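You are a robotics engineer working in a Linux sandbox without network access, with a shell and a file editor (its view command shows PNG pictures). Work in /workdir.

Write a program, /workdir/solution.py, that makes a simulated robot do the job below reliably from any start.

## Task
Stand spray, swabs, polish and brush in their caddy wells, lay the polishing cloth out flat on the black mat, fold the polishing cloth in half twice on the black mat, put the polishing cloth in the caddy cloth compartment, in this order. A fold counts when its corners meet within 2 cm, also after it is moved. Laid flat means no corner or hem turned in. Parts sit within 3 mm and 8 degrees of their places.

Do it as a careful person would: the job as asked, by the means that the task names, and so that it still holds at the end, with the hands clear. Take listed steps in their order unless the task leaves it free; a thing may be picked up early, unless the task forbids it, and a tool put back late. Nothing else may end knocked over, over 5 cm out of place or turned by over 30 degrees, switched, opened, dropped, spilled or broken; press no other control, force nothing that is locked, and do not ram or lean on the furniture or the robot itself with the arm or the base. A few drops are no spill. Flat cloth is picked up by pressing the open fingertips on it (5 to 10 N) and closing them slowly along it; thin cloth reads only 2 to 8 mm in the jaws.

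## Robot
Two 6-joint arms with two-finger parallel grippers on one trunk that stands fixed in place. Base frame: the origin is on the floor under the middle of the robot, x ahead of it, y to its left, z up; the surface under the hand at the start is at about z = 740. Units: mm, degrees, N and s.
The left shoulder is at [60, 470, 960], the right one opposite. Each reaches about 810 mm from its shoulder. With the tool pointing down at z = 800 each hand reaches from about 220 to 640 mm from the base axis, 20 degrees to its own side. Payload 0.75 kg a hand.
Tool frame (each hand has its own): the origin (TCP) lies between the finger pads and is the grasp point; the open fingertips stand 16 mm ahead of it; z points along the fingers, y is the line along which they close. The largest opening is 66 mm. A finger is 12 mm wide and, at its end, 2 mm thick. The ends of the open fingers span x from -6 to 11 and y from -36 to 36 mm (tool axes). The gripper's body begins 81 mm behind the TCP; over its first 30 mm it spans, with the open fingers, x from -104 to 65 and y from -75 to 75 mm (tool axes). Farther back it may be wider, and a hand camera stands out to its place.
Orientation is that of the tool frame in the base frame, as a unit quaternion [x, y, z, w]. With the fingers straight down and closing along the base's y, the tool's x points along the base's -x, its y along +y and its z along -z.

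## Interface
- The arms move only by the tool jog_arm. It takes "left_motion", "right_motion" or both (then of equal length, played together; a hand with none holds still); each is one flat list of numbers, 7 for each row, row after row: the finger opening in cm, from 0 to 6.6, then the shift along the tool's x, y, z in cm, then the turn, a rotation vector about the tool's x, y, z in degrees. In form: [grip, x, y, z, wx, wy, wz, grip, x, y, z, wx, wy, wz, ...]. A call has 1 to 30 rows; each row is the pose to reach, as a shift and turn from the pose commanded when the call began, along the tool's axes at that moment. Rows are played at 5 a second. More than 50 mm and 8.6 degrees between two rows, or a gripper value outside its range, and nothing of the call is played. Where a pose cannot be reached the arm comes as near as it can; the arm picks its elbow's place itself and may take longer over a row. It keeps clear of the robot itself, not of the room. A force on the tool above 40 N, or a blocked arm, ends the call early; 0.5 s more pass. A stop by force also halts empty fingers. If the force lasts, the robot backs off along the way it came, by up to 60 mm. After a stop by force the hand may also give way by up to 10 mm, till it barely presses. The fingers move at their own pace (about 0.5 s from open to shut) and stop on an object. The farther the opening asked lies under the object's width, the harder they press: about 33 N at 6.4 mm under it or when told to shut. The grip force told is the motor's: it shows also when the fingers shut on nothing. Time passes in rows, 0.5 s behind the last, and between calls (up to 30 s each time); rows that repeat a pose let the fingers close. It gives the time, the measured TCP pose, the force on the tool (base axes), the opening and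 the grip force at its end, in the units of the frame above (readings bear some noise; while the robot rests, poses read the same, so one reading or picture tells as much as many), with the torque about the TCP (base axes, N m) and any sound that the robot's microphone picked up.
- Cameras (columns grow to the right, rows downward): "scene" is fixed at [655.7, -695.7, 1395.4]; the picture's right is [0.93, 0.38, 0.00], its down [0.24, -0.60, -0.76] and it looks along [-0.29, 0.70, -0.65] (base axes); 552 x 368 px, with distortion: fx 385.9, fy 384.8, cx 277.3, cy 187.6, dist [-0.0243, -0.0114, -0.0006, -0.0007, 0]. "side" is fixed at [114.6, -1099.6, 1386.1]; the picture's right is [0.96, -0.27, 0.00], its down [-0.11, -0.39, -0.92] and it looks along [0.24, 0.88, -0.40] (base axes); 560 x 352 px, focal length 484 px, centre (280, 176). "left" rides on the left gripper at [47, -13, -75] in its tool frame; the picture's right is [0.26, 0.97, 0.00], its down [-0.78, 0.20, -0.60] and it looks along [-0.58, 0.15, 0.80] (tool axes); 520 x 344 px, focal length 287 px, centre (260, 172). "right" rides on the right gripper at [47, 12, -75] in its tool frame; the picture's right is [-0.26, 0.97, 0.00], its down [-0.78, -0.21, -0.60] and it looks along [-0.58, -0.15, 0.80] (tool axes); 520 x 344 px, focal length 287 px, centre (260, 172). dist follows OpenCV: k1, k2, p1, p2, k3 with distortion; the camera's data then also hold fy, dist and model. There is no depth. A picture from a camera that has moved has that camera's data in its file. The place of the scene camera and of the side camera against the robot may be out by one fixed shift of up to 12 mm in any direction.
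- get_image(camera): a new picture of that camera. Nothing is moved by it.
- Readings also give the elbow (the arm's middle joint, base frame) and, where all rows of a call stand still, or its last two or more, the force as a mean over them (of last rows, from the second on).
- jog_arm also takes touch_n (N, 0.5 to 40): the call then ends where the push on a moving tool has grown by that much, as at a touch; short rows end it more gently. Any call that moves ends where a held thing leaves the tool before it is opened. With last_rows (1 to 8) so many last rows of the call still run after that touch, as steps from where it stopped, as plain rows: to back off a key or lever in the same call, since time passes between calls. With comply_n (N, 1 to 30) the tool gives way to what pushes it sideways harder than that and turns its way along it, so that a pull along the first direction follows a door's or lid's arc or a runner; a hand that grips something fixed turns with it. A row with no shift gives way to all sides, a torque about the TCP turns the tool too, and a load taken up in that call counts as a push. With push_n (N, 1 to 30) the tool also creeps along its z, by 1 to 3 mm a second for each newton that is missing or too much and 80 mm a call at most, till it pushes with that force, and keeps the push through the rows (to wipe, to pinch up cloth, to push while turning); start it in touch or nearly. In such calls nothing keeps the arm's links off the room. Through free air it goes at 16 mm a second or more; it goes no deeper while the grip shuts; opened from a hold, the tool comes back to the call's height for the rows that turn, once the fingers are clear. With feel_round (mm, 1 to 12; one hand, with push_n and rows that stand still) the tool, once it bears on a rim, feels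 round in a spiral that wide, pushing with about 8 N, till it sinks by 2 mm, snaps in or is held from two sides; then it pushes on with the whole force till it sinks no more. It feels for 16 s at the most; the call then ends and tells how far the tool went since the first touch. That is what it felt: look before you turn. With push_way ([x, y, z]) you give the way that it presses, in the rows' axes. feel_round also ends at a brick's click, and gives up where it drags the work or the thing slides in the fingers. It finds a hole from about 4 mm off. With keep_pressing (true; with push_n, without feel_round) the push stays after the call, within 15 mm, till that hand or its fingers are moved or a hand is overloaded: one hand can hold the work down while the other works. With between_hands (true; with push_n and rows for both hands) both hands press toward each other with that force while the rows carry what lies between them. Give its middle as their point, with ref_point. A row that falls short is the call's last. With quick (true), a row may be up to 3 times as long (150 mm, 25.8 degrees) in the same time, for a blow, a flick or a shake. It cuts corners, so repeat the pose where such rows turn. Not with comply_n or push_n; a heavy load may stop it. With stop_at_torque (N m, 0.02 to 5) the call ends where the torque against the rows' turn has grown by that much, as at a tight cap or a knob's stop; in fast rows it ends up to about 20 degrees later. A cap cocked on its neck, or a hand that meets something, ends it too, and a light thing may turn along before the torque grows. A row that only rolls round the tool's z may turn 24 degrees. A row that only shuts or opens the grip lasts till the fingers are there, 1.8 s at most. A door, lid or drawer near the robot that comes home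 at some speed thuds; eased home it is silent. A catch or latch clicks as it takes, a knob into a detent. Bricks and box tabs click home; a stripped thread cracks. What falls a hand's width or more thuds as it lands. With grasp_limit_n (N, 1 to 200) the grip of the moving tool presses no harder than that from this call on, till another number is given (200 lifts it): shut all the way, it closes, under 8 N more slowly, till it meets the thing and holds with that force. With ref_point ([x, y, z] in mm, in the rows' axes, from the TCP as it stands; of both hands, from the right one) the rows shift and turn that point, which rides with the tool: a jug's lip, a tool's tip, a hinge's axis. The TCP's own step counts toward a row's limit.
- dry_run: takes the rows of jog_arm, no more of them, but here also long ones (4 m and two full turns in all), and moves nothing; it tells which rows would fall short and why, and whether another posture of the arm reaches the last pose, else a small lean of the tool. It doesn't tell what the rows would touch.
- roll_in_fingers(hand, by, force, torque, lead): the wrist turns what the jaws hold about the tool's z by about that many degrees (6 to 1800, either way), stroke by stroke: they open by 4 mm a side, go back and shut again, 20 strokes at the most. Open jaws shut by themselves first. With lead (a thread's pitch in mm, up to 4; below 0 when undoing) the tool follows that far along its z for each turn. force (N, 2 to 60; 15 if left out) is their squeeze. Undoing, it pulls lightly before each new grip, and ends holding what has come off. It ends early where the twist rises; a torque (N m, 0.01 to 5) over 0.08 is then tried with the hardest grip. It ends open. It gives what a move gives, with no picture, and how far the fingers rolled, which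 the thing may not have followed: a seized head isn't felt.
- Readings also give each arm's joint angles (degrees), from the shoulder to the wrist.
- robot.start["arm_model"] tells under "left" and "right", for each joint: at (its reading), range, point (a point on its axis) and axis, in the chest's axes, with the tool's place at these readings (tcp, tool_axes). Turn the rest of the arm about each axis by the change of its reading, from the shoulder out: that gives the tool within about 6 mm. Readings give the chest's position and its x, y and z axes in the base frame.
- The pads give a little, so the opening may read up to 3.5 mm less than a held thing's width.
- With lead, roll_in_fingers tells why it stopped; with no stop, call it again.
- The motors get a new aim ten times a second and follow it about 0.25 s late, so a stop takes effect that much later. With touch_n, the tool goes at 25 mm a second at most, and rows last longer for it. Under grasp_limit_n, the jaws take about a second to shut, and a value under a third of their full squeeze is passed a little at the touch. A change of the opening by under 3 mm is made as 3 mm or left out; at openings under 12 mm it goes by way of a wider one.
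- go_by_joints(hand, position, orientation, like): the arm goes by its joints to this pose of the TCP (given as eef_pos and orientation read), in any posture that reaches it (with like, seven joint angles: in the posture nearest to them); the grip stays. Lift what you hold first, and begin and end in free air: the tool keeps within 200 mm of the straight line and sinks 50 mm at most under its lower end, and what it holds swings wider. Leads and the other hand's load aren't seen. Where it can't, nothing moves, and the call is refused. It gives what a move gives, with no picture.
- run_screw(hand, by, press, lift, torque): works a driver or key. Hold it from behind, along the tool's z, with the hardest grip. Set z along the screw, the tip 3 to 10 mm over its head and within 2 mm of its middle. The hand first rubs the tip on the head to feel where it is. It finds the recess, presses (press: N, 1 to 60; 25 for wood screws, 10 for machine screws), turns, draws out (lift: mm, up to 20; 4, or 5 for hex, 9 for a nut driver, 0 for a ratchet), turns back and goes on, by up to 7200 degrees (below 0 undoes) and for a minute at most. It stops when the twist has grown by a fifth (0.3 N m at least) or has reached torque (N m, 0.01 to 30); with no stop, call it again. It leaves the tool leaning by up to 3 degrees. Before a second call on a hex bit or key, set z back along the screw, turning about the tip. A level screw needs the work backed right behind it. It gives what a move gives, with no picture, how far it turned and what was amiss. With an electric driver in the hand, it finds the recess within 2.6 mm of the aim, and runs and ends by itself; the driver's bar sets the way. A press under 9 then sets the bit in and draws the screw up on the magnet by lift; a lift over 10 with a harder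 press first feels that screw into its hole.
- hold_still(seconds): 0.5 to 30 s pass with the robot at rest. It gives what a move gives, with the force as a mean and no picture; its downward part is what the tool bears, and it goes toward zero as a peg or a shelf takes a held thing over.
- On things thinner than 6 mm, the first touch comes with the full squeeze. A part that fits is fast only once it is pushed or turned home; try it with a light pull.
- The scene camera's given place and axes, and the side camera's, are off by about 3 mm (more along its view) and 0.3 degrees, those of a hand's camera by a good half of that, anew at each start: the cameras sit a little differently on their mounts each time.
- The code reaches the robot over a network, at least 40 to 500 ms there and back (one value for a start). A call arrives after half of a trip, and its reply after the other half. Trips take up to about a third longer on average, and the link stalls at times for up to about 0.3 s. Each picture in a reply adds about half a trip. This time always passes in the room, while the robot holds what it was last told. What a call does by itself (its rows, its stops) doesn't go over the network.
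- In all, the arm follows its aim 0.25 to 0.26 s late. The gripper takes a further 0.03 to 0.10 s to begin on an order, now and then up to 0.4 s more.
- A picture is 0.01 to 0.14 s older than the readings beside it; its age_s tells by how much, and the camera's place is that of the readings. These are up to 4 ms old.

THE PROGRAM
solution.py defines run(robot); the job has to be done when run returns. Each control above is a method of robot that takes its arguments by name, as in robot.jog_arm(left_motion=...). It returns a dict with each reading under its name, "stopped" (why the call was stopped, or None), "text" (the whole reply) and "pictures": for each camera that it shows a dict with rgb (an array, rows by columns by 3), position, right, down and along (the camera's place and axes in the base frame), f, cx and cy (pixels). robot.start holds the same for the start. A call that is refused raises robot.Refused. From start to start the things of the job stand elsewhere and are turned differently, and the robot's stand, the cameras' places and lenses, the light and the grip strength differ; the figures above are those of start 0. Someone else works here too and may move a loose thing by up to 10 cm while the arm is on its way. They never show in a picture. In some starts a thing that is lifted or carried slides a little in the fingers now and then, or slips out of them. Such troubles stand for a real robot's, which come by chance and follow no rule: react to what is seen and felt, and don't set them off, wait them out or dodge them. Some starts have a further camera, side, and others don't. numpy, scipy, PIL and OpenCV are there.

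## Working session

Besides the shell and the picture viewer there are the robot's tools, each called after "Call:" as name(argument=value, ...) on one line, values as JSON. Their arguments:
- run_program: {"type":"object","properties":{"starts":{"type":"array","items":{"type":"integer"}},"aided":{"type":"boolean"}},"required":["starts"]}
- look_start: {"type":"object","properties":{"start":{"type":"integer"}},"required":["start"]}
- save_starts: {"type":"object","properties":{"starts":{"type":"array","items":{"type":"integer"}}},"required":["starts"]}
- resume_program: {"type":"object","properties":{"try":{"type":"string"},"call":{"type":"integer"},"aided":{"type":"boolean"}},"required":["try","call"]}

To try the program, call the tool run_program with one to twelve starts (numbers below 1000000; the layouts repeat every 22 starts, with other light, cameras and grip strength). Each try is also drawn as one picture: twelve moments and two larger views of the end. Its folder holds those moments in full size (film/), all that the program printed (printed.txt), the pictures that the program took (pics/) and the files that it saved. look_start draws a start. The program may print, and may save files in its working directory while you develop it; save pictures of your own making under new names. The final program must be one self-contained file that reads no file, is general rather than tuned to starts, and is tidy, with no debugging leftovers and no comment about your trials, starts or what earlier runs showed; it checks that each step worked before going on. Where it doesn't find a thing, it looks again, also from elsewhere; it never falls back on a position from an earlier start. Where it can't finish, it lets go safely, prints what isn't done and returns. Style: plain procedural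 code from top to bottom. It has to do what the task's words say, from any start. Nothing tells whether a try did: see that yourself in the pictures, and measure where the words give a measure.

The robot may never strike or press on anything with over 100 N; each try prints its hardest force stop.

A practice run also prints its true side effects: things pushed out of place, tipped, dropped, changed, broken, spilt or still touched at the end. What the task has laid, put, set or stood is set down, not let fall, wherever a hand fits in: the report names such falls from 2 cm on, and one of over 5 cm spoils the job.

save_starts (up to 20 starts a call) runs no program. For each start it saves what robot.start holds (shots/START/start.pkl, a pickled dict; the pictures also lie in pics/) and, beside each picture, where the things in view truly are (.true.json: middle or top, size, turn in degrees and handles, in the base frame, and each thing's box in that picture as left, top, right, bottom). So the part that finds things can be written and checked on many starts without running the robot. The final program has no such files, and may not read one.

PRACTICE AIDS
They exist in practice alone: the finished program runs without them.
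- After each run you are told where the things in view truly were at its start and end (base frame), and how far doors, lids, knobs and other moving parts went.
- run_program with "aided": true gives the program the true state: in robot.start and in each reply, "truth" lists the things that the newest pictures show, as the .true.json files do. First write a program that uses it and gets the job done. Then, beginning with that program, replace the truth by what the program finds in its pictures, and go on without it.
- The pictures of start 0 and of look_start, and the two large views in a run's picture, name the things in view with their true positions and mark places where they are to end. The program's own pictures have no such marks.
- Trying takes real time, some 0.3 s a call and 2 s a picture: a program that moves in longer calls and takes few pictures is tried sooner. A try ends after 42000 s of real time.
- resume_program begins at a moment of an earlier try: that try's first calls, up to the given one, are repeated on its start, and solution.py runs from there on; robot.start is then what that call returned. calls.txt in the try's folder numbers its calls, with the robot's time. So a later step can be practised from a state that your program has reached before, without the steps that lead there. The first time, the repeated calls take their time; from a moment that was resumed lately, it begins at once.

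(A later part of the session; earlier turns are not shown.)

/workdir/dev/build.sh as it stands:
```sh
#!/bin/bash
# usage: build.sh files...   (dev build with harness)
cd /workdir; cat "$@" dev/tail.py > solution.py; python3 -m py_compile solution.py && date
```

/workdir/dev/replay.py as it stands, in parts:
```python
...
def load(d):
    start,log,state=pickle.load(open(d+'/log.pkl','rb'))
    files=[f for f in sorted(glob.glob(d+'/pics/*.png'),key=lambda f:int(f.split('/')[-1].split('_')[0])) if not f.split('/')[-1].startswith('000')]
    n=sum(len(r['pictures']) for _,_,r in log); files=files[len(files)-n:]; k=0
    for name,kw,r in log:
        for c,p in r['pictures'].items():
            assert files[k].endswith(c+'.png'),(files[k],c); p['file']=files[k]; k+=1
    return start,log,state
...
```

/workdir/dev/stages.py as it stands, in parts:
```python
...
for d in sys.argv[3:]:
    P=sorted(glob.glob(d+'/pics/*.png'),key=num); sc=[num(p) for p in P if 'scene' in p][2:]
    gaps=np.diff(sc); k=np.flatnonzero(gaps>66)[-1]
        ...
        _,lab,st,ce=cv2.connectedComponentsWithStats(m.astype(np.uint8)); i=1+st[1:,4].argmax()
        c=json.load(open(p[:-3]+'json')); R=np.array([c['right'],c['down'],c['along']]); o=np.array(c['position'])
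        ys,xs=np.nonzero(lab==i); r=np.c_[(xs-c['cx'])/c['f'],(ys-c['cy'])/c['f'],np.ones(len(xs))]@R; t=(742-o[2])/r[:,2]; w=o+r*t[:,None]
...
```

View /workdir/view/s4.png

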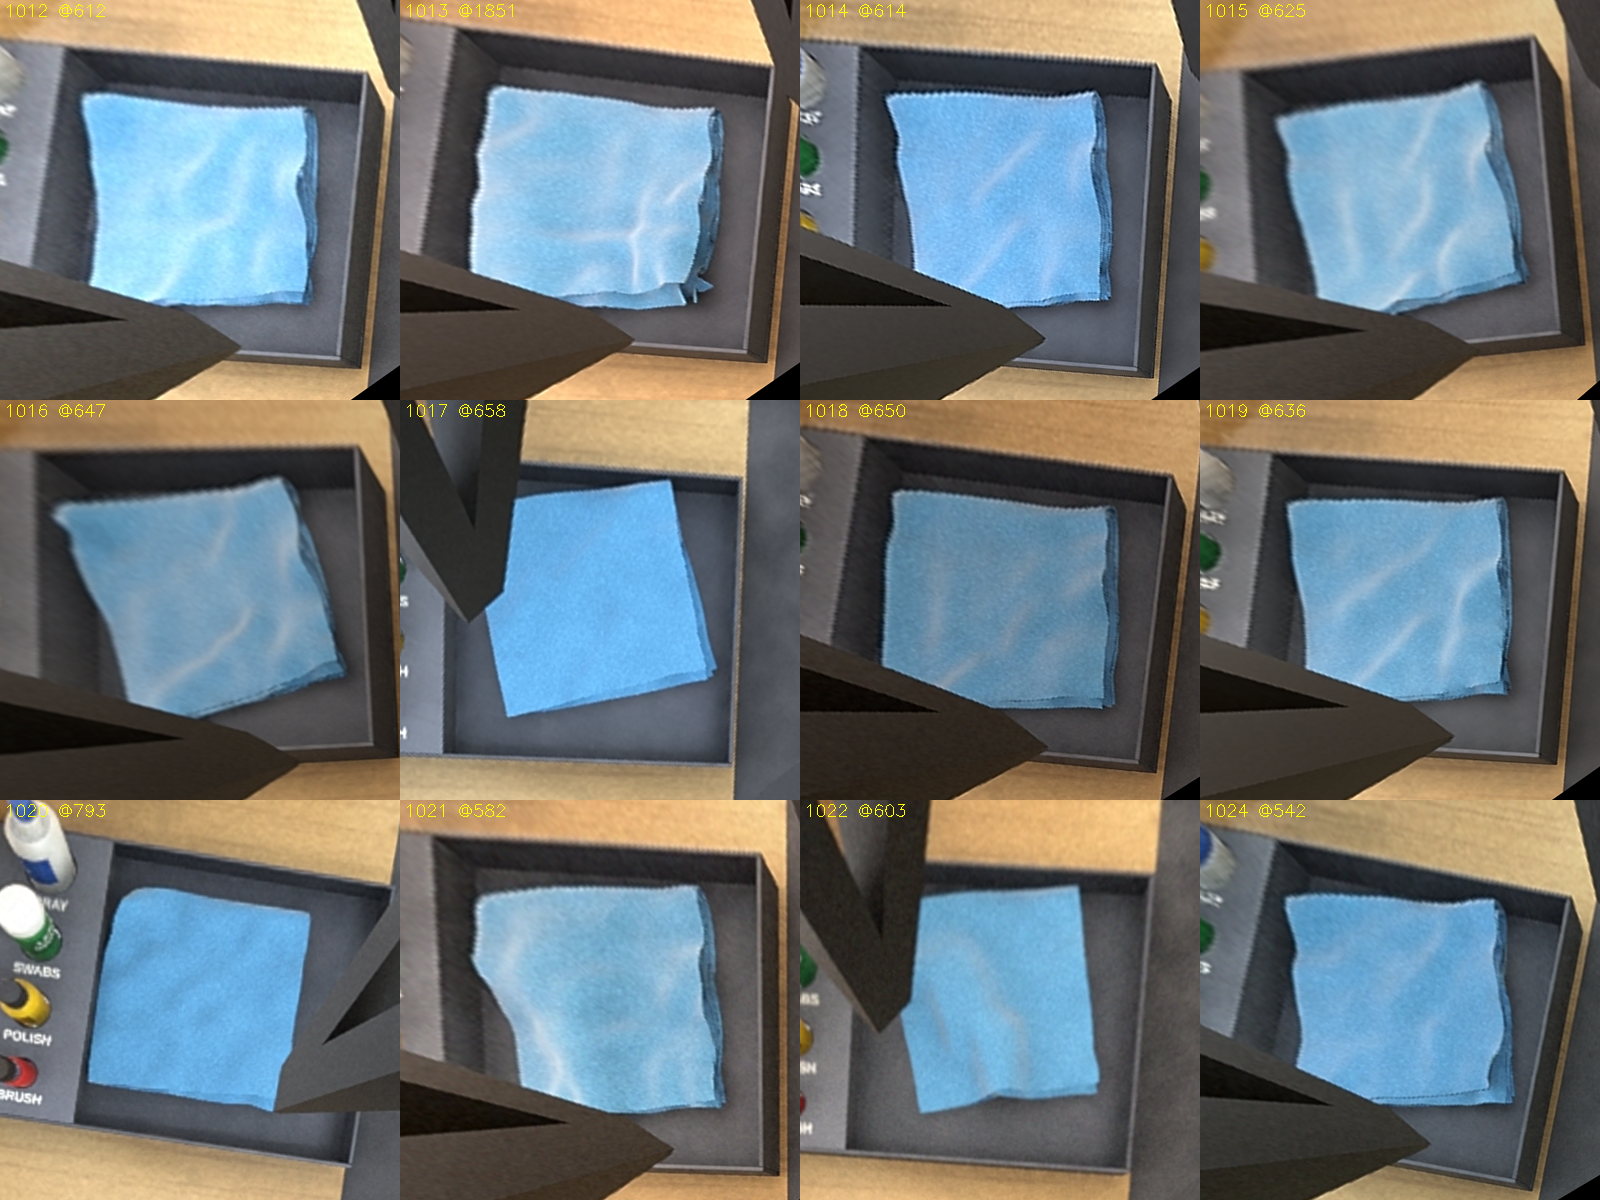

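```bash
cd /workdir && cat > dev/tops.py <<'E'
"""tops.py out cols half size run:pic,pic ... : top-down crops of hand pictures (by their given cameras) round the cloth"""
import sys,glob,json,cv2,numpy as np
out,cols,half,N=sys.argv[1],int(sys.argv[2]),float(sys.argv[3]),int(sys.argv[4]); tiles=[]
num=lambda p:int(p.split('/')[-1].split('_')[0])
for a in sys.argv[5:]:
    name,ns=a.split(':'); d='runs/'+name.replace('_','_start',1)
    P=[p for p in sorted(glob.glob(d+'/pics/*.png'),key=num) if 'scene' not in p]
    for n in ns.split(','):
        k=None
        if '.' in n: n,k=n.split('.'); k=int(k)
        n=int(n); best=None; Q=[p for p in P if n<=num(p)<=n+12][:4]
        for p in Q if k is None else Q[k:k+1]:
            im=cv2.imread(p); f=im.astype(float); m=((f[...,0]-f[...,2])/(f.mean(2)+10)>0.25)&(f[...,0]>=f[...,1]-4)&(f.mean(2)>70)
            _,lab,st,ce=cv2.connectedComponentsWithStats(m.astype(np.uint8)); i=1+st[1:,4].argmax()
            c=json.load(open(p[:-3]+'json')); R=np.array([c['right'],c['down'],c['along']]); o=np.array(c['position'])
            ys,xs=np.nonzero(lab==i); r=np.c_[(xs-c['cx'])/c['f'],(ys-c['cy'])/c['f'],np.ones(len(xs))]@R; t=(742-o[2])/r[:,2]; w=o+r*t[:,None]
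            area=(t**3).sum()/abs(742-o[2])/c['f']**2
            if best is None or area>best[0]:
                L=f.mean(2); bg=cv2.GaussianBlur(L*m,(0,0),25)/(cv2.GaussianBlur(m*1.0,(0,0),25)+1e-6); e=np.clip(170+(L/(bg+1)-1)*400,40,255)
                best=(area,np.where(m[...,None],np.stack([e,e*.9,e*.7],-1),f*.7).astype(np.uint8),R,o,c,(w[:,:2].min(0)+w[:,:2].max(0))/2,p)
        _,im,R,o,c,mid,p=best
        g=np.linspace(half,-half,N); X,Y=np.meshgrid(g+mid[0],g+mid[1],indexing='ij'); l=(np.stack([X,Y,X*0+742],-1)-o)@R.T
        t=cv2.remap(im,(l[...,0]/l[...,2]*c['f']+c['cx']).astype(np.float32),(l[...,1]/l[...,2]*c['f']+c['cy']).astype(np.float32),cv2.INTER_CUBIC)
        cv2.putText(t,f"{name} {p.split('/')[-1][:-4]}",(4,16),0,0.5,(0,255,255),1); tiles.append(t)
tiles+=[tiles[0]*0]*(-len(tiles)%cols)
cv2.imwrite(out,np.vstack([np.hstack(tiles[i:i+cols]) for i in range(0,len(tiles),cols)]))
E
python3 dev/tops.py view/a.png 6 210 260 054_1013:399,449,544,590,624,670,714,742,798,843,888,933,961,1001,1050,1084,1117,1161,1205,1250,1294,1322,1377,1422,1450,1490,1538,1627,1658,1690,1722,1754,1786,1819,1851
python3 dev/tops.py view/b.png 4 120 380 054_1024:478.0,478.2,509.0,509.2 053_1002:520.0,520.2,551.0,551.2
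```

```text
(no output)
```

View /workdir/view/a.png

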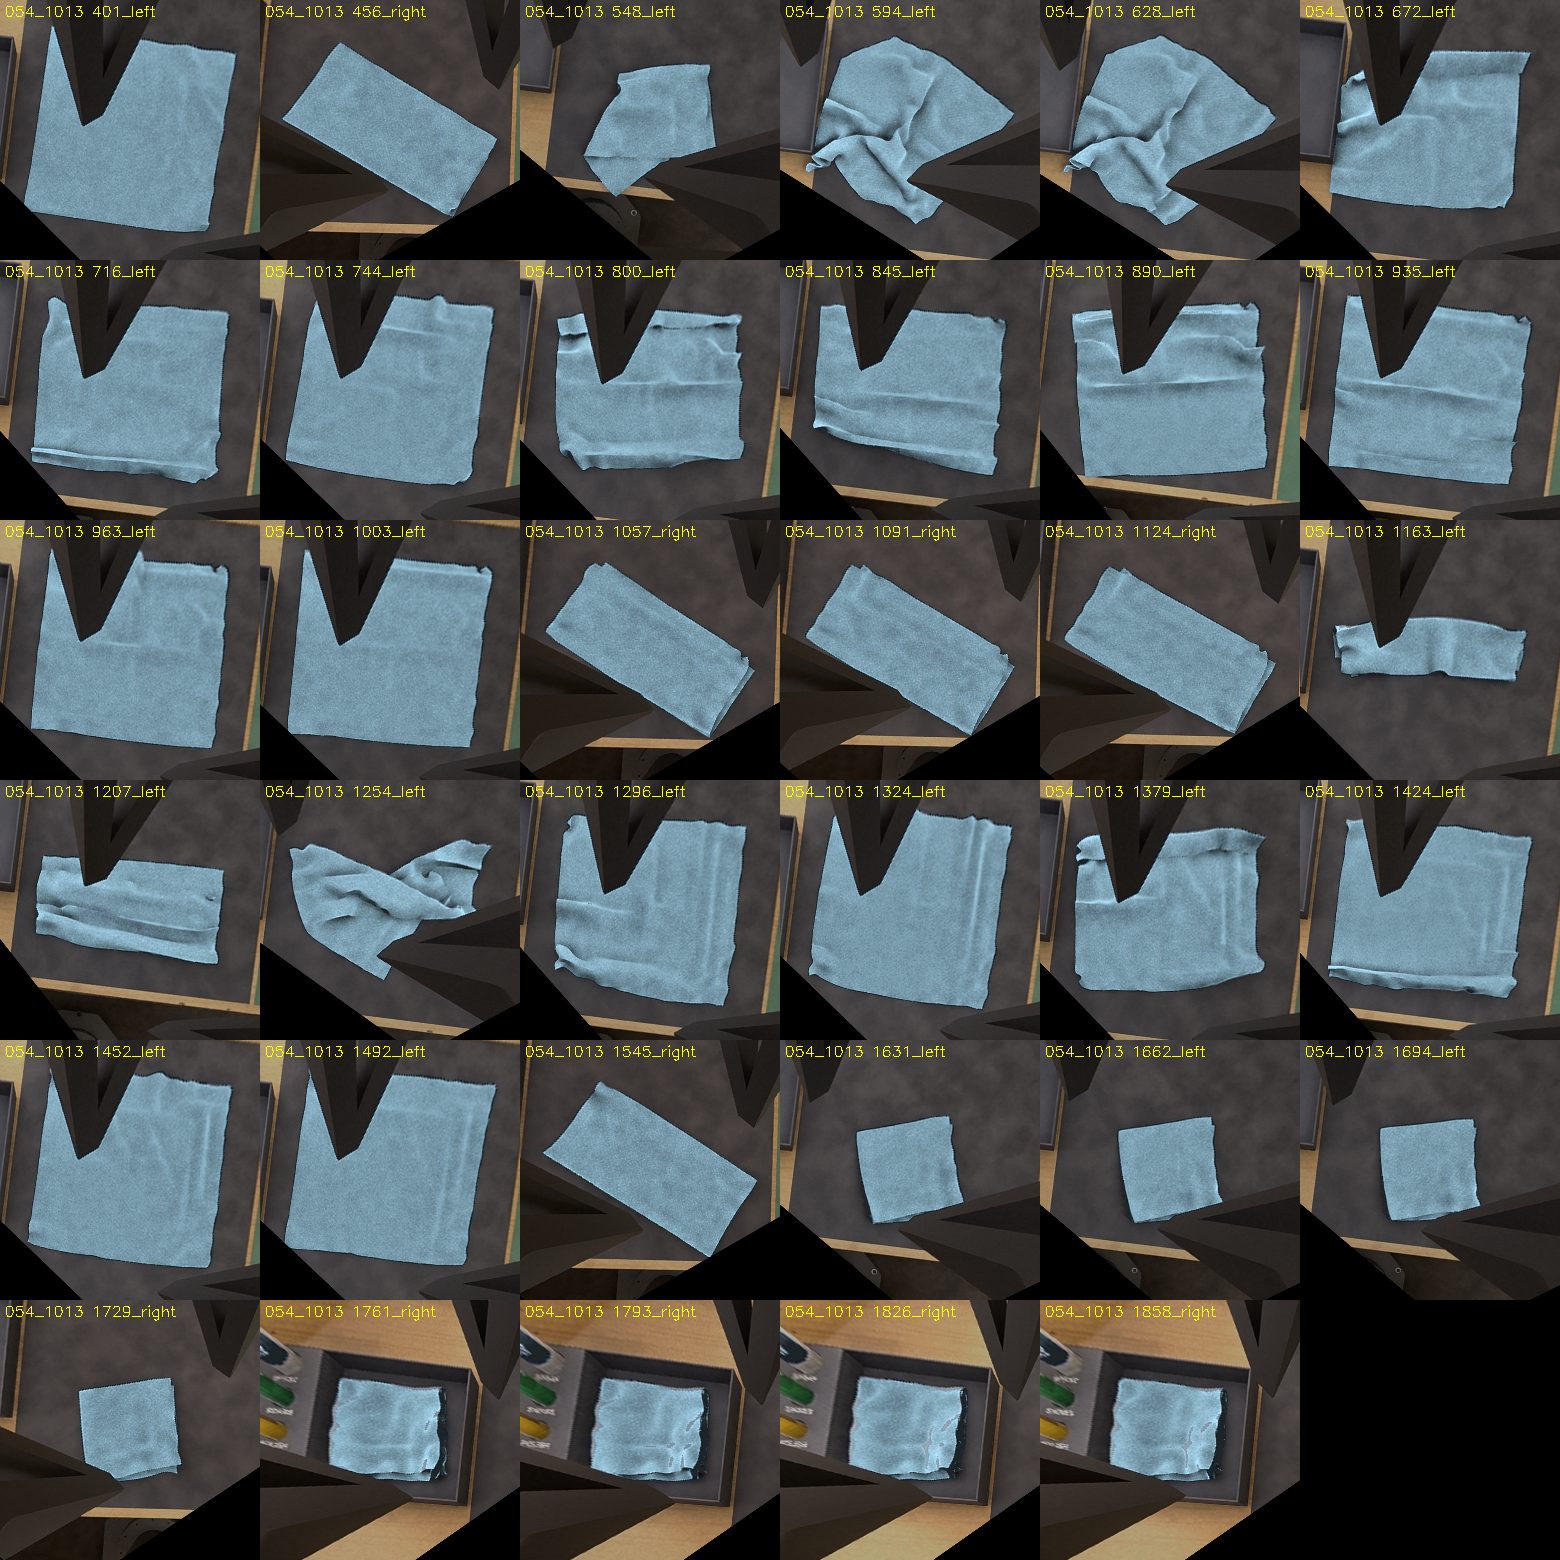

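View /workdir/view/b.png

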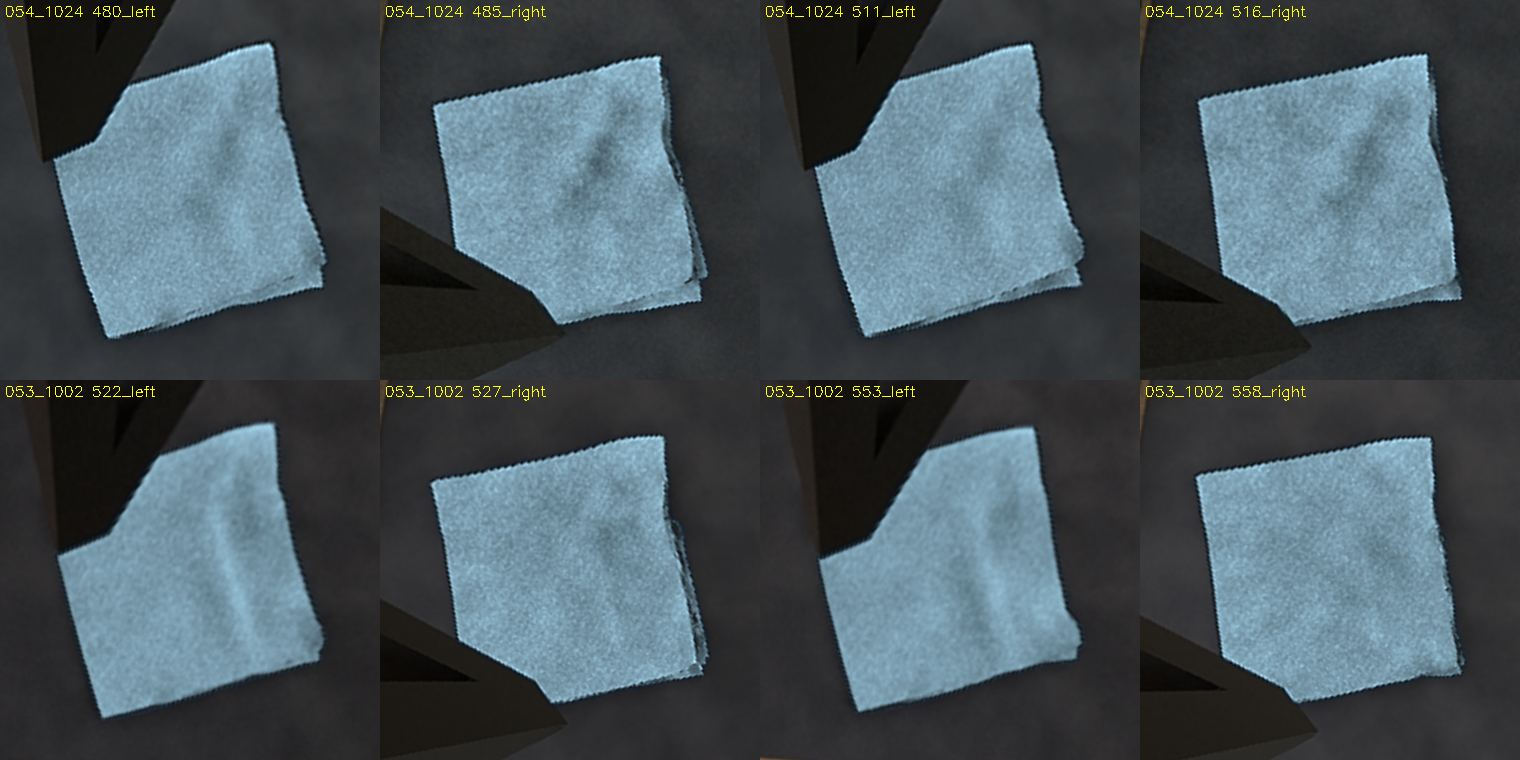

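```bash
cd /workdir && python3 - <<'E'
import glob
num=lambda p:int(p.split('/')[-1].split('_')[0])
for d,a,b in (('054_start1013',449,544),('054_start1012',435,513),('054_start1019',443,538),('054_start1020',450,556),('054_start1020',587,695)):
    L=[l.split() for l in open('runs/'+d+'/calls.txt')]
    P=[p for p in sorted(glob.glob('runs/'+d+'/pics/*.png'),key=num) if num(p)]
    G=[i for i,l in enumerate(L) if l[3]=='get_image']; m={num(p):i for p,i in zip(P,G)}; r={i:p.split('/')[-1][:-4] for p,i in zip(P,G)}
    print(d,len(P),len(G),m[a],m[b],' '.join(r[i] if i in r else f"{i+1}:{'H' if L[i][3]=='hold_still' else ''}{float(L[i][1])-float(L[i-1][1]):.1f}"+' '.join(L[i][4:]) for i in range(m[a]+10,m[b])));print()
E
ls runs/054_start1013/film; cat dev/b.sh; cat dev/v.py; cat dev/common.py | head -120; ls dev
```

```text
054_start1013 339 339 401 492 412:2.7 413:3.4 461_left 462_right 416:1.5 417:1.2 418:1.3 419:1.1 420:1.0 421:1.0 422:1.0 423:1.1 424:2.8 472_left 426:3.4 427:1.4 428:1.5 429:1.4 430:1.0 431:2.3 432:1.4 433:1.1 434:1.1 435:1.0 436:1.0 437:1.2 438:1.0 439:1.0 440:3.1 441:1.2 442:1.2 443:2.3 444:1.8 445:1.2 446:1.1 447:1.0 448:3.0 449:1.1 450:1.1 451:2.0 452:1.9 453:1.1 454:1.0 455:1.1 456:2.5 457:2.0 458:1.8 459:1.1 460:1.0 461:2.4 462:1.5 463:6.9 464:1.5 465:2.2 466:1.9 467:1.2 468:1.1 469:1.0 470:1.1 471:1.1 472:1.3 473:2.7 474:2.1 475:1.2 476:1.0 477:7.3 478:2.6 479:3.9 480:2.0 481:H1.9 482:1.2 483:1.4 484:1.5 485:1.7 486:1.8 487:1.5 488:1.0 489:1.1 490:2.6 491:1.9 492:5.1

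054_start1012 113 113 392 467 403:2.3 404:3.4 447_left 448_right 407:1.1 408:1.2 409:0.8 410:0.9 411:1.0 412:0.8 413:0.8 414:0.9 415:2.6 458_left 417:3.5 418:1.2 419:1.2 420:1.2 421:0.8 422:0.9 423:1.8 424:1.2 425:0.9 426:0.8 427:0.8 428:0.8 429:1.0 430:0.9 431:3.5 432:1.0 433:1.0 434:2.0 435:1.4 436:0.9 437:2.7 438:0.8 439:0.9 440:2.0 441:1.7 442:0.9 443:0.8 444:0.8 445:0.8 446:2.8 447:1.8 448:1.5 449:0.8 450:0.8 451:2.8 452:1.4 453:2.0 454:2.7 455:3.6 456:1.8 457:H1.6 458:1.0 459:1.3 460:1.2 461:1.4 462:1.9 463:1.2 464:0.9 465:2.2 466:1.7 467:4.8

054_start1019 115 115 401 492 412:2.4 413:3.1 455_left 456_right 416:1.2 417:1.0 418:0.8 419:0.9 420:0.8 421:0.9 422:0.8 423:0.7 424:2.6 466_left 426:1.0 427:1.0 428:0.8 429:1.0 430:1.0 431:2.5 474_left 433:1.0 434:1.0 435:0.8 436:1.0 437:1.0 438:2.5 481_left 440:7.4 441:1.2 442:1.2 443:1.0 444:0.8 445:0.8 446:2.0 447:1.1 448:0.8 449:0.8 450:0.8 451:4.8 452:1.0 453:1.0 454:2.0 455:1.5 456:0.7 457:0.8 458:0.8 459:0.8 460:0.8 461:2.0 462:0.8 463:0.7 464:1.8 465:1.6 466:0.8 467:0.8 468:0.7 469:0.8 470:0.8 471:1.8 472:1.8 473:1.6 474:0.8 475:2.7 476:1.4 477:1.8 478:2.5 479:3.4 480:1.8 481:H1.6 482:1.0 483:1.1 484:1.2 485:1.5 486:1.6 487:1.2 488:0.7 489:0.8 490:6.8 491:1.6 492:4.8

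054_start1020 137 137 408 510 419:2.7 420:3.2 462_left 463_right 423:1.3 424:1.2 425:0.8 426:1.0 427:0.9 428:0.9 429:0.8 430:0.9 431:2.7 473_left 433:1.1 434:1.1 435:0.9 436:1.1 437:1.0 438:2.7 481_left 440:1.2 441:1.1 442:0.8 443:1.1 444:1.1 445:2.7 488_left 447:4.4 448:1.3 449:1.3 450:1.3 451:0.8 452:1.1 453:1.9 454:1.2 455:0.9 456:0.9 457:0.9 458:19.3 459:1.1 460:1.1 461:2.3 462:1.5 463:0.9 464:2.4 465:0.9 466:0.9 467:2.7 468:1.6 469:0.9 470:0.9 471:0.9 472:0.9 473:0.9 474:2.1 475:2.1 476:1.5 477:0.8 478:1.0 479:0.9 480:0.9 481:0.8 482:12.0 483:1.7 484:6.5 485:1.8 486:6.6 487:1.9 488:1.1 489:1.0 490:0.8 491:2.5 492:2.5 493:1.1 494:0.9 495:0.9 496:0.8 497:0.9 498:0.9 499:11.6 500:2.7 501:2.3 502:1.3 503:0.8 504:0.9 505:1.9 506:2.7 507:2.6 508:1.5 509:1.3 510:3.3

054_start1020 137 137 540 645 551:2.6 552:3.4 599_left 600_right 555:1.3 556:1.2 557:0.9 558:0.9 559:0.9 560:0.8 561:0.9 562:0.9 563:2.7 610_left 565:1.2 566:1.1 567:0.9 568:1.1 569:1.0 570:2.7 617_left 572:1.2 573:1.0 574:0.9 575:0.9 576:0.8 577:1.1 578:2.7 626_left 580:1.2 581:1.1 582:0.9 583:1.1 584:1.1 585:2.7 633_left 587:9.4 588:1.3 589:1.3 590:1.2 591:0.9 592:1.9 593:1.3 594:0.8 595:0.9 596:0.9 597:0.9 598:0.8 599:0.9 600:0.9 601:0.9 602:5.5 603:1.1 604:1.1 605:2.3 606:1.5 607:0.8 608:0.9 609:1.0 610:0.9 611:0.8 612:1.9 613:1.0 614:0.9 615:2.6 616:1.7 617:0.9 618:0.8 619:0.9 620:0.9 621:0.9 622:2.2 623:2.5 624:1.5 625:0.9 626:0.8 627:0.9 628:2.8 629:2.1 630:1.9 631:2.4 632:3.9 633:1.9 634:H1.7 635:1.1 636:1.3 637:1.2 638:1.5 639:1.7 640:1.2 641:0.9 642:1.0 643:8.1 644:1.7 645:4.9

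00_0s.png
01_147s.png
02_330s.png
03_683s.png
04_1105s.png
05_1513s.png
06_1718s.png
07_2203s.png
08_2640s.png
09_2960s.png
10_3076s.png
11_3211s.png
cd /workdir; dev/build.sh src/a_core.py src/b_bottles.py src/c_see.py src/c_hands.py src/d_cloth.py src/z_main.py dev/common.py ${1:-dev/v.py}
STARTS=[22001,22003,22004,22005,22008,22010,22012,22014,22016,22019,22020,22021]
def variant(k):
    V.update(steps=16,gaps=[(32.,32.,32.),(26.,26.,26.),(34.,26.,20.)][k%3])
    dbg('variant',V)
def stop_here(history,cloth,box):
    return len(_LOG)>760


import os
START=int(os.getcwd().split('start')[-1].split('_')[0]) if 'start' in os.getcwd() else 0
V={}
def mism(way=None):
    snap('scene'); t=truth('polishing')
    if not t: return ''
    c=np.array(t['own_corners']); d=lambda i,j:int(norm(c[i]-c[j]))
    out='D%d,%d,%d,%d,%d,%d top%d'%(d(0,3),d(1,2),d(0,1),d(3,2),d(0,2),d(1,3),t['top_z']-740)
    if way is not None:
        l=np.c_[to_frame(np.r_[c[:,:2].mean(0),way],c),c[:,2]-740]; out+=' '+''.join('(%d,%d,%d)'%tuple(np.round(p)) for p in l)
    return out
def true_corner(p,r=25):
    t=truth('polishing')
    if not t: return ''
    d=norm(np.array(t['own_corners'])[:,:2]-p); return 'c%d:%d'%(d.argmin(),d.min()) if d.min()<r else ''
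def report(history,cloth,box):
    I=lambda v:','.join('%d'%round(x) for x in v); m=mism(box.yaw if cloth.share<0.56 and history[-1:] and history[-1][:4] in('fold','stow','squa') else None); t=truth('polishing')
    dbg('SEE',(history or ['-'])[-1],'s%.2f'%cloth.share,'%dx%d'%(box.depth,box.width),'S'+I(box.sides),'d'+I(box.dents),'h%d'%box.hollow,'o%.2f'%t['lies_open'] if t else '',m,'|',np.degrees(box.yaw),to_frame(frame('mat'),cloth.middle),tcloth())
def local(xy,way,near):
    snap('scene'); t=truth('polishing')
    if not t: return ''
    c=np.array(t['own_corners']); c=c[norm(c[:,:2]-near).argmin()]; return '(%d,%d,%d)'%(*np.round(to_frame(np.r_[xy,way],c)),c[2]-740)
def stop_here(*a): return False
b.sh
b13.sh
bak_a1.py
bak_a_core_034.py
bak_a_core_039.py
bak_a_core_040.py
bak_a_core_042.py
bak_a_core_044.py
bak_a_core_045.py
bak_a_core_047.py
bak_a_core_049.py
bak_b1.py
bak_b2.py
bak_b_bottles_034.py
bak_b_bottles_040.py
bak_b_bottles_042.py
bak_b_bottles_044.py
bak_b_bottles_045.py
bak_b_bottles_047.py
bak_b_bottles_049.py
bak_c_hands_019.py
bak_c_hands_020.py
bak_c_hands_027.py
bak_c_hands_029.py
bak_c_hands_030.py
bak_c_hands_031.py
bak_c_hands_032.py
bak_c_hands_033.py
bak_c_hands_034.py
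bak_c_hands_035.py
bak_c_hands_036.py
bak_c_hands_037.py
bak_c_hands_038.py
bak_c_hands_039.py
bak_c_hands_040.py
bak_c_hands_042.py
bak_c_hands_043.py
bak_c_hands_044.py
bak_c_hands_045.py
bak_c_hands_047.py
bak_c_hands_049.py
bak_c_see_034.py
bak_c_see_039.py
bak_c_see_040.py
bak_c_see_042.py
bak_c_see_044.py
bak_c_see_045.py
bak_c_see_047.py
bak_c_see_049.py
bak_d_cloth_019.py
bak_d_cloth_020.py
bak_d_cloth_027.py
bak_d_cloth_029.py
bak_d_cloth_030.py
bak_d_cloth_031.py
bak_d_cloth_032.py
bak_d_cloth_033.py
bak_d_cloth_034.py
bak_d_cloth_035.py
bak_d_cloth_036.py
bak_d_cloth_038.py
bak_d_cloth_039.py
bak_d_cloth_040.py
bak_d_cloth_042.py
bak_d_cloth_043.py
bak_d_cloth_044.py
bak_d_cloth_045.py
bak_d_cloth_047.py
bak_d_cloth_049.py
bak_h1.py
bak_s1.py
bak_z_main_040.py
bak_z_main_042.py
bak_z_main_044.py
bak_z_main_045.py
bak_z_main_047.py
bak_z_main_049.py
build.sh
cal.pkl
cal1.py
cal2.pkl
cal2.py
common.py
cx.py
dist.py
drags.py
drawn.py
e1.py
e10.py
e11.py
e12.py
e13.py
e14.py
e15.py
e2.py
e3.py
e4.py
e5.py
e6.py
e7.py
e8.py
e9.py
e9t.py
ed.py
enh.py
exp_base.py
f1.py
f2.py
final.py
final_053.py
g2.py
hang.py
insets.py
irons.py
keys.py
kin.py
lastpics.py
lays.py
lobe.py
m.sh
mock.py
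mont.py
names.py
near.py
orth2.py
ortho.py
picat.py
pp.py
q.py
q2.py
replay.py
ridge.py
rolls.py
show.sh
sol_044.py
spans.py
spine.py
spine2.py
st.py
stages.py
stat2.py
stows.py
sum.py
sum11.py
sum8.py
t_after.py
t_bot.py
t_c3.py
t_c3b.py
t_c3c.py
t_c3d.py
t_c3e.py
t_c3f.py
t_col.py
t_col2.py
t_corner.py
t_doubt.py
t_drift.py
t_held.py
t_init.py
t_jump.py
t_left.py
t_maps.py
t_mock.py
t_mock7.py
t_mock8.py
t_moved.py
t_oor.py
t_pinch.py
t_plan.py
t_policy.py
t_prof.py
t_pull.py
t_reach.py
t_reach1.py
t_reach2.py
t_roll.py
t_search.py
t_see.py
t_shift.py
t_single.py
t_sm.py
t_states.py
t_tex.py
t_wb.py
tail.py
tops.py
v.py
vis0.py
walks.py
```

```bash
cd /workdir && python3 dev/tops.py view/a.png 3 150 500 054_1013:544.0,544.1,544.2,544.3 054_1013:449.2,449.0 && python3 - <<'E'
import cv2,numpy as np
a=cv2.imread('view/a.png'); b=[cv2.resize(cv2.imread(f'runs/054_start1013/pics/{n}.png'),(500,331)) for n in ('461_left','462_right','472_left')]
cv2.imwrite('view/a.png',np.vstack([a,np.hstack(b)]))
E
```

```text
(no output)
```

View /workdir/view/a.png

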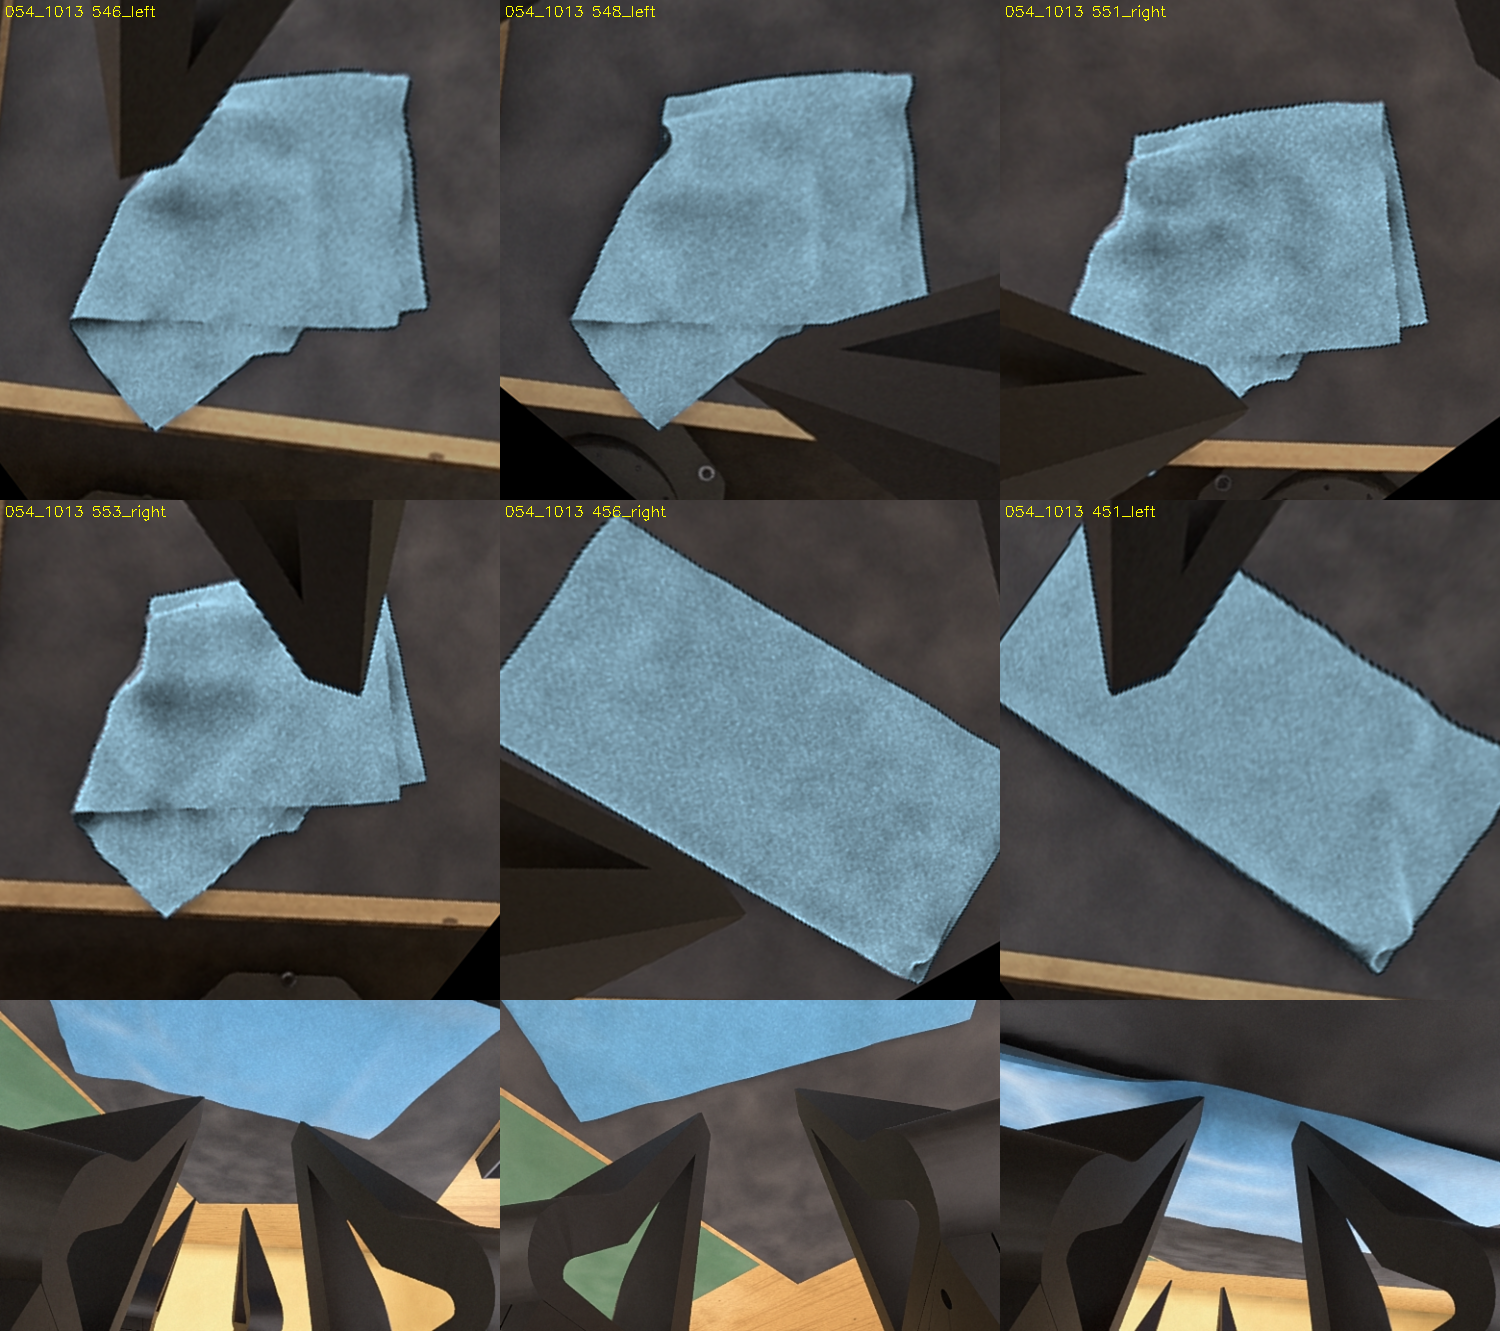

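```bash
cd /workdir && grep -n "def walk_ridge" -A36 src/c_hands.py; grep -n "def fold_second" -A60 src/d_cloth.py; cat dev/tail.py | head -90; cat dev/build.sh
```

```text
256:def walk_ridge(stations, way):
257-    """The right hand closes on a ridge at each of these grips in turn; tells whether it ends up holding two layers.
258-
259-    Where the ridge's end is bunched up, it takes hold a little farther back against the direction way.
260-    """
261-    p, axes = tip_pose(stations[0], RIDGE + LIFT + 2)
262-    go("right", p - 26 * axes[:, 2], axes, 80, 40.0)
263-    go("right", p, axes, 60)
264-    for index, grip in enumerate(stations):
265-        right = {"right": tip_pose(grip, RIDGE)}
266-        if index:
267-            slide_on_ridge(grip)
268-        else:
269-            lower(right)
270-            settle(right)
271-        dbg("air", pose("right")[0] - right["right"][0], snap("right") and "")
272-        work_fingers(right, 3.0, 0)
273-        dbg("step", grip_width("right"), snap("right") and "", mism())
274-        if index < 2:
275-            rise(right, LIFT / (index + 1))
276-    xy, yaw, lean = stations[-1]
277-    for back in (0, 0, 10, 20):
278-        if back:
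279-            slide_on_ridge((xy - back * way[:2], yaw, lean))
280-        else:
281-            work_fingers(["right"], 14.0, 0)
282-        work_fingers(["right"], 0.0, 0)
283-        dbg("step", grip_width("right"), snap("right") and "", mism())
284-        if grip_width("right") < 5:
285-            break
286-    return 2.7 < grip_width("right") < 7.5
287-
288-
289-def pinch_both_layers(cloth, grips):
290-    """The left hand lifts a spine into a ridge, and the right hand carries this on, pinch by pinch, to the open edge.
291-
292-    So both layers bend at the same place. Returns None if both hands hold, else the kind of failure.
322:def fold_second(cloth, box):
323-    """The left hand takes the spine and the right hand both layers of the open edge; returns the step's name."""
324-    near_right, far_right, far_left, near_left = box.corners
325-    spine, hem = (near_left + near_right) / 2, (far_left + far_right) / 2
326-    end = on_mat(max(150, 400 - on_mat(0, 0)[0]), np.clip(-41 - frame("mat")[1], -56, 84))
327-    grips, ends = line_grips([spine, hem], (2.7, 20.0), end, BACKWARDS - np.pi / 2)
328-    if not grips:
329-        return None
330-    if failure := pinch_both_layers(cloth, grips):
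331-        return failure
332-    dbg("half", [grip_width(hand) for hand in HANDS], snap("left") and "", mism())
333-    span = norm((fingertips("left") - fingertips("right"))[:2]) + 11
334-    dbg("TRY span", span, norm(ends["left"][0] - ends["right"][0]) + 8)
335-    xy, yaw = ends["left"][0] + span * direction(BACKWARDS + np.pi / 2), ends["right"][1]
336-    ends["right"] = xy, yaw, 0.0
337-    drag_lay(grips, ends, BACKWARDS, QUARTER_PATH[:4])
338-    # the farther the hand rolls over, the less the layers stagger, and leaning lets it roll farther
339-    ends["right"] = xy, yaw, -0.38
340-    lay(ends, BACKWARDS, QUARTER_PATH[4:])
341-    let_go(ends, BACKWARDS, 9.5, 0.8)
342-    S.held = [grip[0] for grip in ends.values()]
343-    return "fold2"
344-
345-
346-def square_up(cloth, box):
347-    """Nudges the four loose corners from both sides, which lines them up.
348-
349-    Returns the step's name, or None if the fingers do not fit beside them.
350-    """
351-    closed, _, loose, _ = box.corners
352-    towards = heading(closed - loose)
353-    xy = loose + 23 * direction(towards)
354-    hands = sorted(HANDS, key=lambda hand: norm(xy - SHOULDER[hand][:2]))
355-    grips = next(filter(None, (best_grips({hand: grip_options(hand, xy, [towards])}) for hand in hands)), None)
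356-    if not grips or in_compartment(cloth) and np.abs(to_frame(frame("caddy"), xy) - COMPARTMENT).max() > 61:
357-        return None
358-    goals = hover(cloth, grips, OPEN, 70)
359-    if not goals:
360-        return "miss"
361-    touch_down(goals, 3.0)
362-    for gap in (34.0, 26.0, 20.0):
363-        work_fingers(goals, gap, 3.0)
364-        dbg("TRY squeezed", [(grip_width(hand), snap(hand) and "") for hand in goals])
365-        work_fingers(goals, 60.0, 3.0)
366-        dbg("TRY opened", mism(box.yaw))
367-    rise(goals, 28)
368-    return "square"
369-
370-
371-def unfold(cloth, box, folds, misses):
372-    """Opens the last fold again: spreads the cloth from the free hem of its top layer. Returns the step's name.
373-
374-    Two layers in the jaws would stay folded, so after such a miss the hands pinch deeper and the other way round.
375-    """
376-    facing = direction(box.yaw)[0] < 0.4
377-    deeper = 12.5 * ((folds == 2) + 2 * (not facing) + misses)
378-    hold = side_hold(cloth, box, 2, 9, facing, deeper, crosswise=0.8 * (-1) ** misses,
379-                     thickest=2.95 if folds == 1 and misses < 2 else 9.0)
380-    goal = (on_mat(14 + deeper, np.clip(40 - frame("mat")[1], 0, 105)), -0.24) if folds == 2 else None
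381-    step = spread(cloth, hold, goal)
382-    dbg("TRY unfold", facing, deeper, int(hold.length), step)

# ================= development harness
import pickle as _pickle, traceback as _tb, time as _time
np.set_printoptions(precision=1, suppress=True, linewidth=220)
_LOG = []; _OUT = []
def dbg(*a):
    s = f"[{len(_LOG)} t{S.reading['time_s']:.0f}] " + " ".join(f"{x:.2f}" if isinstance(x, (float, np.floating)) else str(x) for x in a)
    _OUT.append(s)
    if getattr(S, 'echo', False): print(s)
def truth(name):
    for t in getattr(S, 'truth', []):
        if t['name'].startswith(name): return t
def tcloth():
    t = truth('polishing')
    return (np.array(t['own_corners']).astype(int).tolist(), t['lies_open'], t['top_z']) if t else None
TRUE = {'spray': 'spray', 'swabs': 'swab', 'polish': 'polish b', 'brush': 'lens'}
def checkpoint(name, **extra):
    dbg('CHECKPOINT', name); _pickle.dump(({k: v for k, v in vars(S).items() if k not in ('robot', 'views')}, extra), open(f'cp_{name}.pkl', 'wb'))
def restore(robot, path):
    st, extra = _pickle.load(open('/workdir/runs/' + path, 'rb')); vars(S).update(st); S.robot = robot; return extra
class _Proxy:
    def __init__(self, robot):
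        self._r = robot; self.start = robot.start; self.Refused = robot.Refused
        S.truth = robot.start.get('truth', [])
    def __getattr__(self, name):
        def call(**kw):
            r = getattr(self._r, name)(**kw)
            if 'truth' in r: S.truth = r['truth']
            slim = dict(r); slim['pictures'] = {k: {a: b for a, b in p.items() if a != 'rgb'} for k, p in r.get('pictures', {}).items()}
            if name != 'dry_run':
                _LOG.append((name, kw, slim))
                extra = [l for l in r.get('text', '').split('\n') if l and not l.startswith(('left_', 'right_', 'chest', 'time_s', 'taken', 'stops so far', 'stopped in', 'left joints', 'right joints'))]
                if extra or r.get('stopped'): dbg('   REPLY', r.get('stopped'), extra)
            return r
        return call
_run = run
def run(robot):
    t0 = _time.time()
    try: _run(_Proxy(robot))
    except Exception:
        _OUT.append(_tb.format_exc()); print(_tb.format_exc()[-60:])
    finally:
        _OUT.append(f'real {_time.time() - t0:.0f}')
        _pickle.dump((robot.start, _LOG, {k: v for k, v in vars(S).items() if k not in ('robot', 'views')}), open('log.pkl', 'wb')); open('dbg.txt', 'w').write('\n'.join(_OUT) + '\n')
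#!/bin/bash
# usage: build.sh files...   (dev build with harness)
cd /workdir; cat "$@" dev/tail.py > solution.py; python3 -m py_compile solution.py && date
```

```bash
cd /workdir && sed -n '/SEE fold1/,$p' runs/052_start22012/dbg.txt | cut -c1-220
```

```text
[425 t591] SEE fold1 s0.51 152x305 S142,299,147,301 d1,5,3,3 h3 o0.51 D3,8,297,296,294,299 top10 (4,148,3)(-2,-150,10)(-4,-147,2)(2,149,1) | -36.05 [-71.4  -6.3] ([[546, -45, 743], [366, -282, 750], [366, -278, 742], [54
[425 t591] CHECKPOINT 5
[427 t595] sight_shift left 301 301
[428 t595] sight_shift right 340 340
[428 t595] shifts {'left': array([ 1.5, -0.2]), 'right': array([-1.6,  0.2])}
[438 t607] pressed {'left': (array([ 3.3, -1.6, -3.4]), '')}
[439 t607] TRY beyond 3.50
[443 t615] shut 3.50   D3,8,296,295,293,297 top18
[449 t622] TRY tip 43 [39, 68, 96, 124] D3,9,283,282,280,285 top38
[455 t628] air [-0.4  0.7 -0.8] 
[458 t638] step 4.30  D3,7,265,266,264,267 top39
[464 t645] air [ 0.5 -0.7  0.1] 
[467 t648] step 3.90  D3,8,256,259,257,259 top41
[477 t659] air [-2.8  1.7  1.3] 
[480 t662] step 3.50  D3,9,247,248,246,248 top41
[485 t668] air [-0.4 -0.2  0.1] 
[488 t671] step 4.70  D2,8,244,246,245,245 top41
[492 t676] step 3.90  D2,8,244,245,245,245 top41
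[494 t676] half [3.5, 3.9]  D2,8,244,245,245,245 top41
[494 t676] TRY span 131.83 135.54
[499 t687] hang [3.1, 3.9] D8,15,34,25,24,37 top179 (-13,4,35)(18,3,50)(10,-5,39)(-14,-3,31)
[506 t696] lay [3.5, 3.5] D8,12,16,5,13,12 top39 (-5,4,2)(-2,-3,17)(5,-3,7)(2,1,6)
[521 t720] in_compartment [-109.8 -245.7] [-202.5 -341.4] [ -12.9 -150.6]
[522 t720] SEE fold2 s0.26 158x153 S147,148,147,145 d4,6,8,3 h2 o0.26 D9,11,15,4,13,13 top20 (-4,5,1)(-2,0,15)(4,-4,6)(3,-1,3) | 194.63 [-109.4   59.9] ([[321, -141, 741], [318, -136, 755], [311, -134, 746], [313, -137, 
[522 t720] CHECKPOINT 6
[522 t720] in_compartment [-109.8 -245.7] [-202.5 -341.4] [ -12.9 -150.6]
[524 t723] sight_shift right 382 382
[524 t723] shifts {'right': array([-0.2,  0.3])}
[533 t732] pressed {'right': (array([-1.5,  0.3, -6.6]), '')}
[535 t735] TRY squeezed [(30.8, '')]
[537 t738] TRY opened D7,12,16,4,11,13 top19 (-4,5,1)(-2,-2,16)(3,-3,5)(2,0,3)
[539 t741] TRY squeezed [(31.2, '')]
[541 t744] TRY opened D9,11,16,3,12,12 top18 (-3,6,1)(-2,-2,16)(4,-3,6)(2,-1,4)
[543 t752] TRY squeezed [(31.6, '')]
[545 t755] TRY opened D10,12,20,7,13,18 top20 (-3,6,1)(-4,-1,20)(3,-2,10)(3,-2,3)
[559 t774] in_compartment [-109.  -243.1] [-202.7 -337.1] [ -12.9 -149. ]
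[560 t774] SEE square s0.26 156x152 S147,143,151,147 d4,6,6,3 h3 o0.26 D9,12,17,3,11,15 top18 (-3,5,1)(-3,-2,17)(3,-3,6)(3,-1,3) | 193.39 [-108.7   62.5] ([[320, -138, 741], [318, -131, 757], [312, -132, 746], [312, -134
[560 t774] CHECKPOINT 7
[560 t774] route [ -76.5 -212.9  -60.   -40.    53.    31. ] [19.5 34.3  5.3]
[562 t778] sight_shift left 121 121
[562 t778] shifts {'left': array([-1.6, -0.2])}
[571 t788] pressed {'left': (array([ 2.1, -3.2, -2.7]), '')}
[572 t791] shut [3.1]
[577 t802] lay 3.10 D7,10,17,4,10,14 top46
[595 t826] in_compartment [10.9 14.7] [-69.5 -69.2] [95.2 94. ]
[596 t826] SEE stow s0.26 157x154 S146,151,149,141 d9,4,5,3 h3 o0.26 D7,11,17,4,10,14 top23 (-2,6,6)(-3,-4,21)(2,-2,11)(3,1,8) | 180.00 [  9.2 319. ] ([[446, 115, 746], [447, 124, 761], [442, 123, 751], [441, 120, 748]],
[596 t826] CHECKPOINT 8
[596 t826] in_compartment [ 8.8 13.6] [-71.9 -71.1] [93.7 93.6]
[598 t829] sight_shift left 387 367
[598 t829] shifts {'left': array([0.2, 0.3])}
[607 t839] pressed {'left': (array([ 0.3, -0.1, -6.2]), '')}
[609 t842] TRY squeezed [(32.0, '')]
[611 t845] TRY opened D5,9,16,5,9,14 top22 (-1,4,6)(-2,-3,21)(2,-2,12)(2,0,7)
[612 t845]    REPLY stopped in row 8 (left hand): the held thing left the tool; the commanded pose is now the measured one []
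[614 t849] TRY squeezed [(31.6, '')]
[616 t852] TRY opened D5,8,14,4,8,12 top22 (-2,4,5)(-1,-2,18)(1,-2,10)(1,0,6)
[618 t854] TRY squeezed [(31.6, '')]
[620 t857] TRY opened D5,8,13,4,8,11 top22 (-2,4,5)(-1,-2,17)(2,-3,9)(2,0,6)
[634 t877] in_compartment [11.5 15.2] [-71.3 -67.2] [94.1 93.8]
[635 t877] SEE square s0.26 154x153 S146,148,147,143 d8,4,4,2 h2 o0.26 D4,8,14,5,8,13 top22 (-2,3,5)(-2,-2,19)(2,-2,11)(2,1,7) | 180.00 [ 10.6 319.3] ([[448, 117, 745], [448, 122, 759], [444, 122, 751], [444, 119, 747]],
[635 t877] CHECKPOINT 9
real 2606
```

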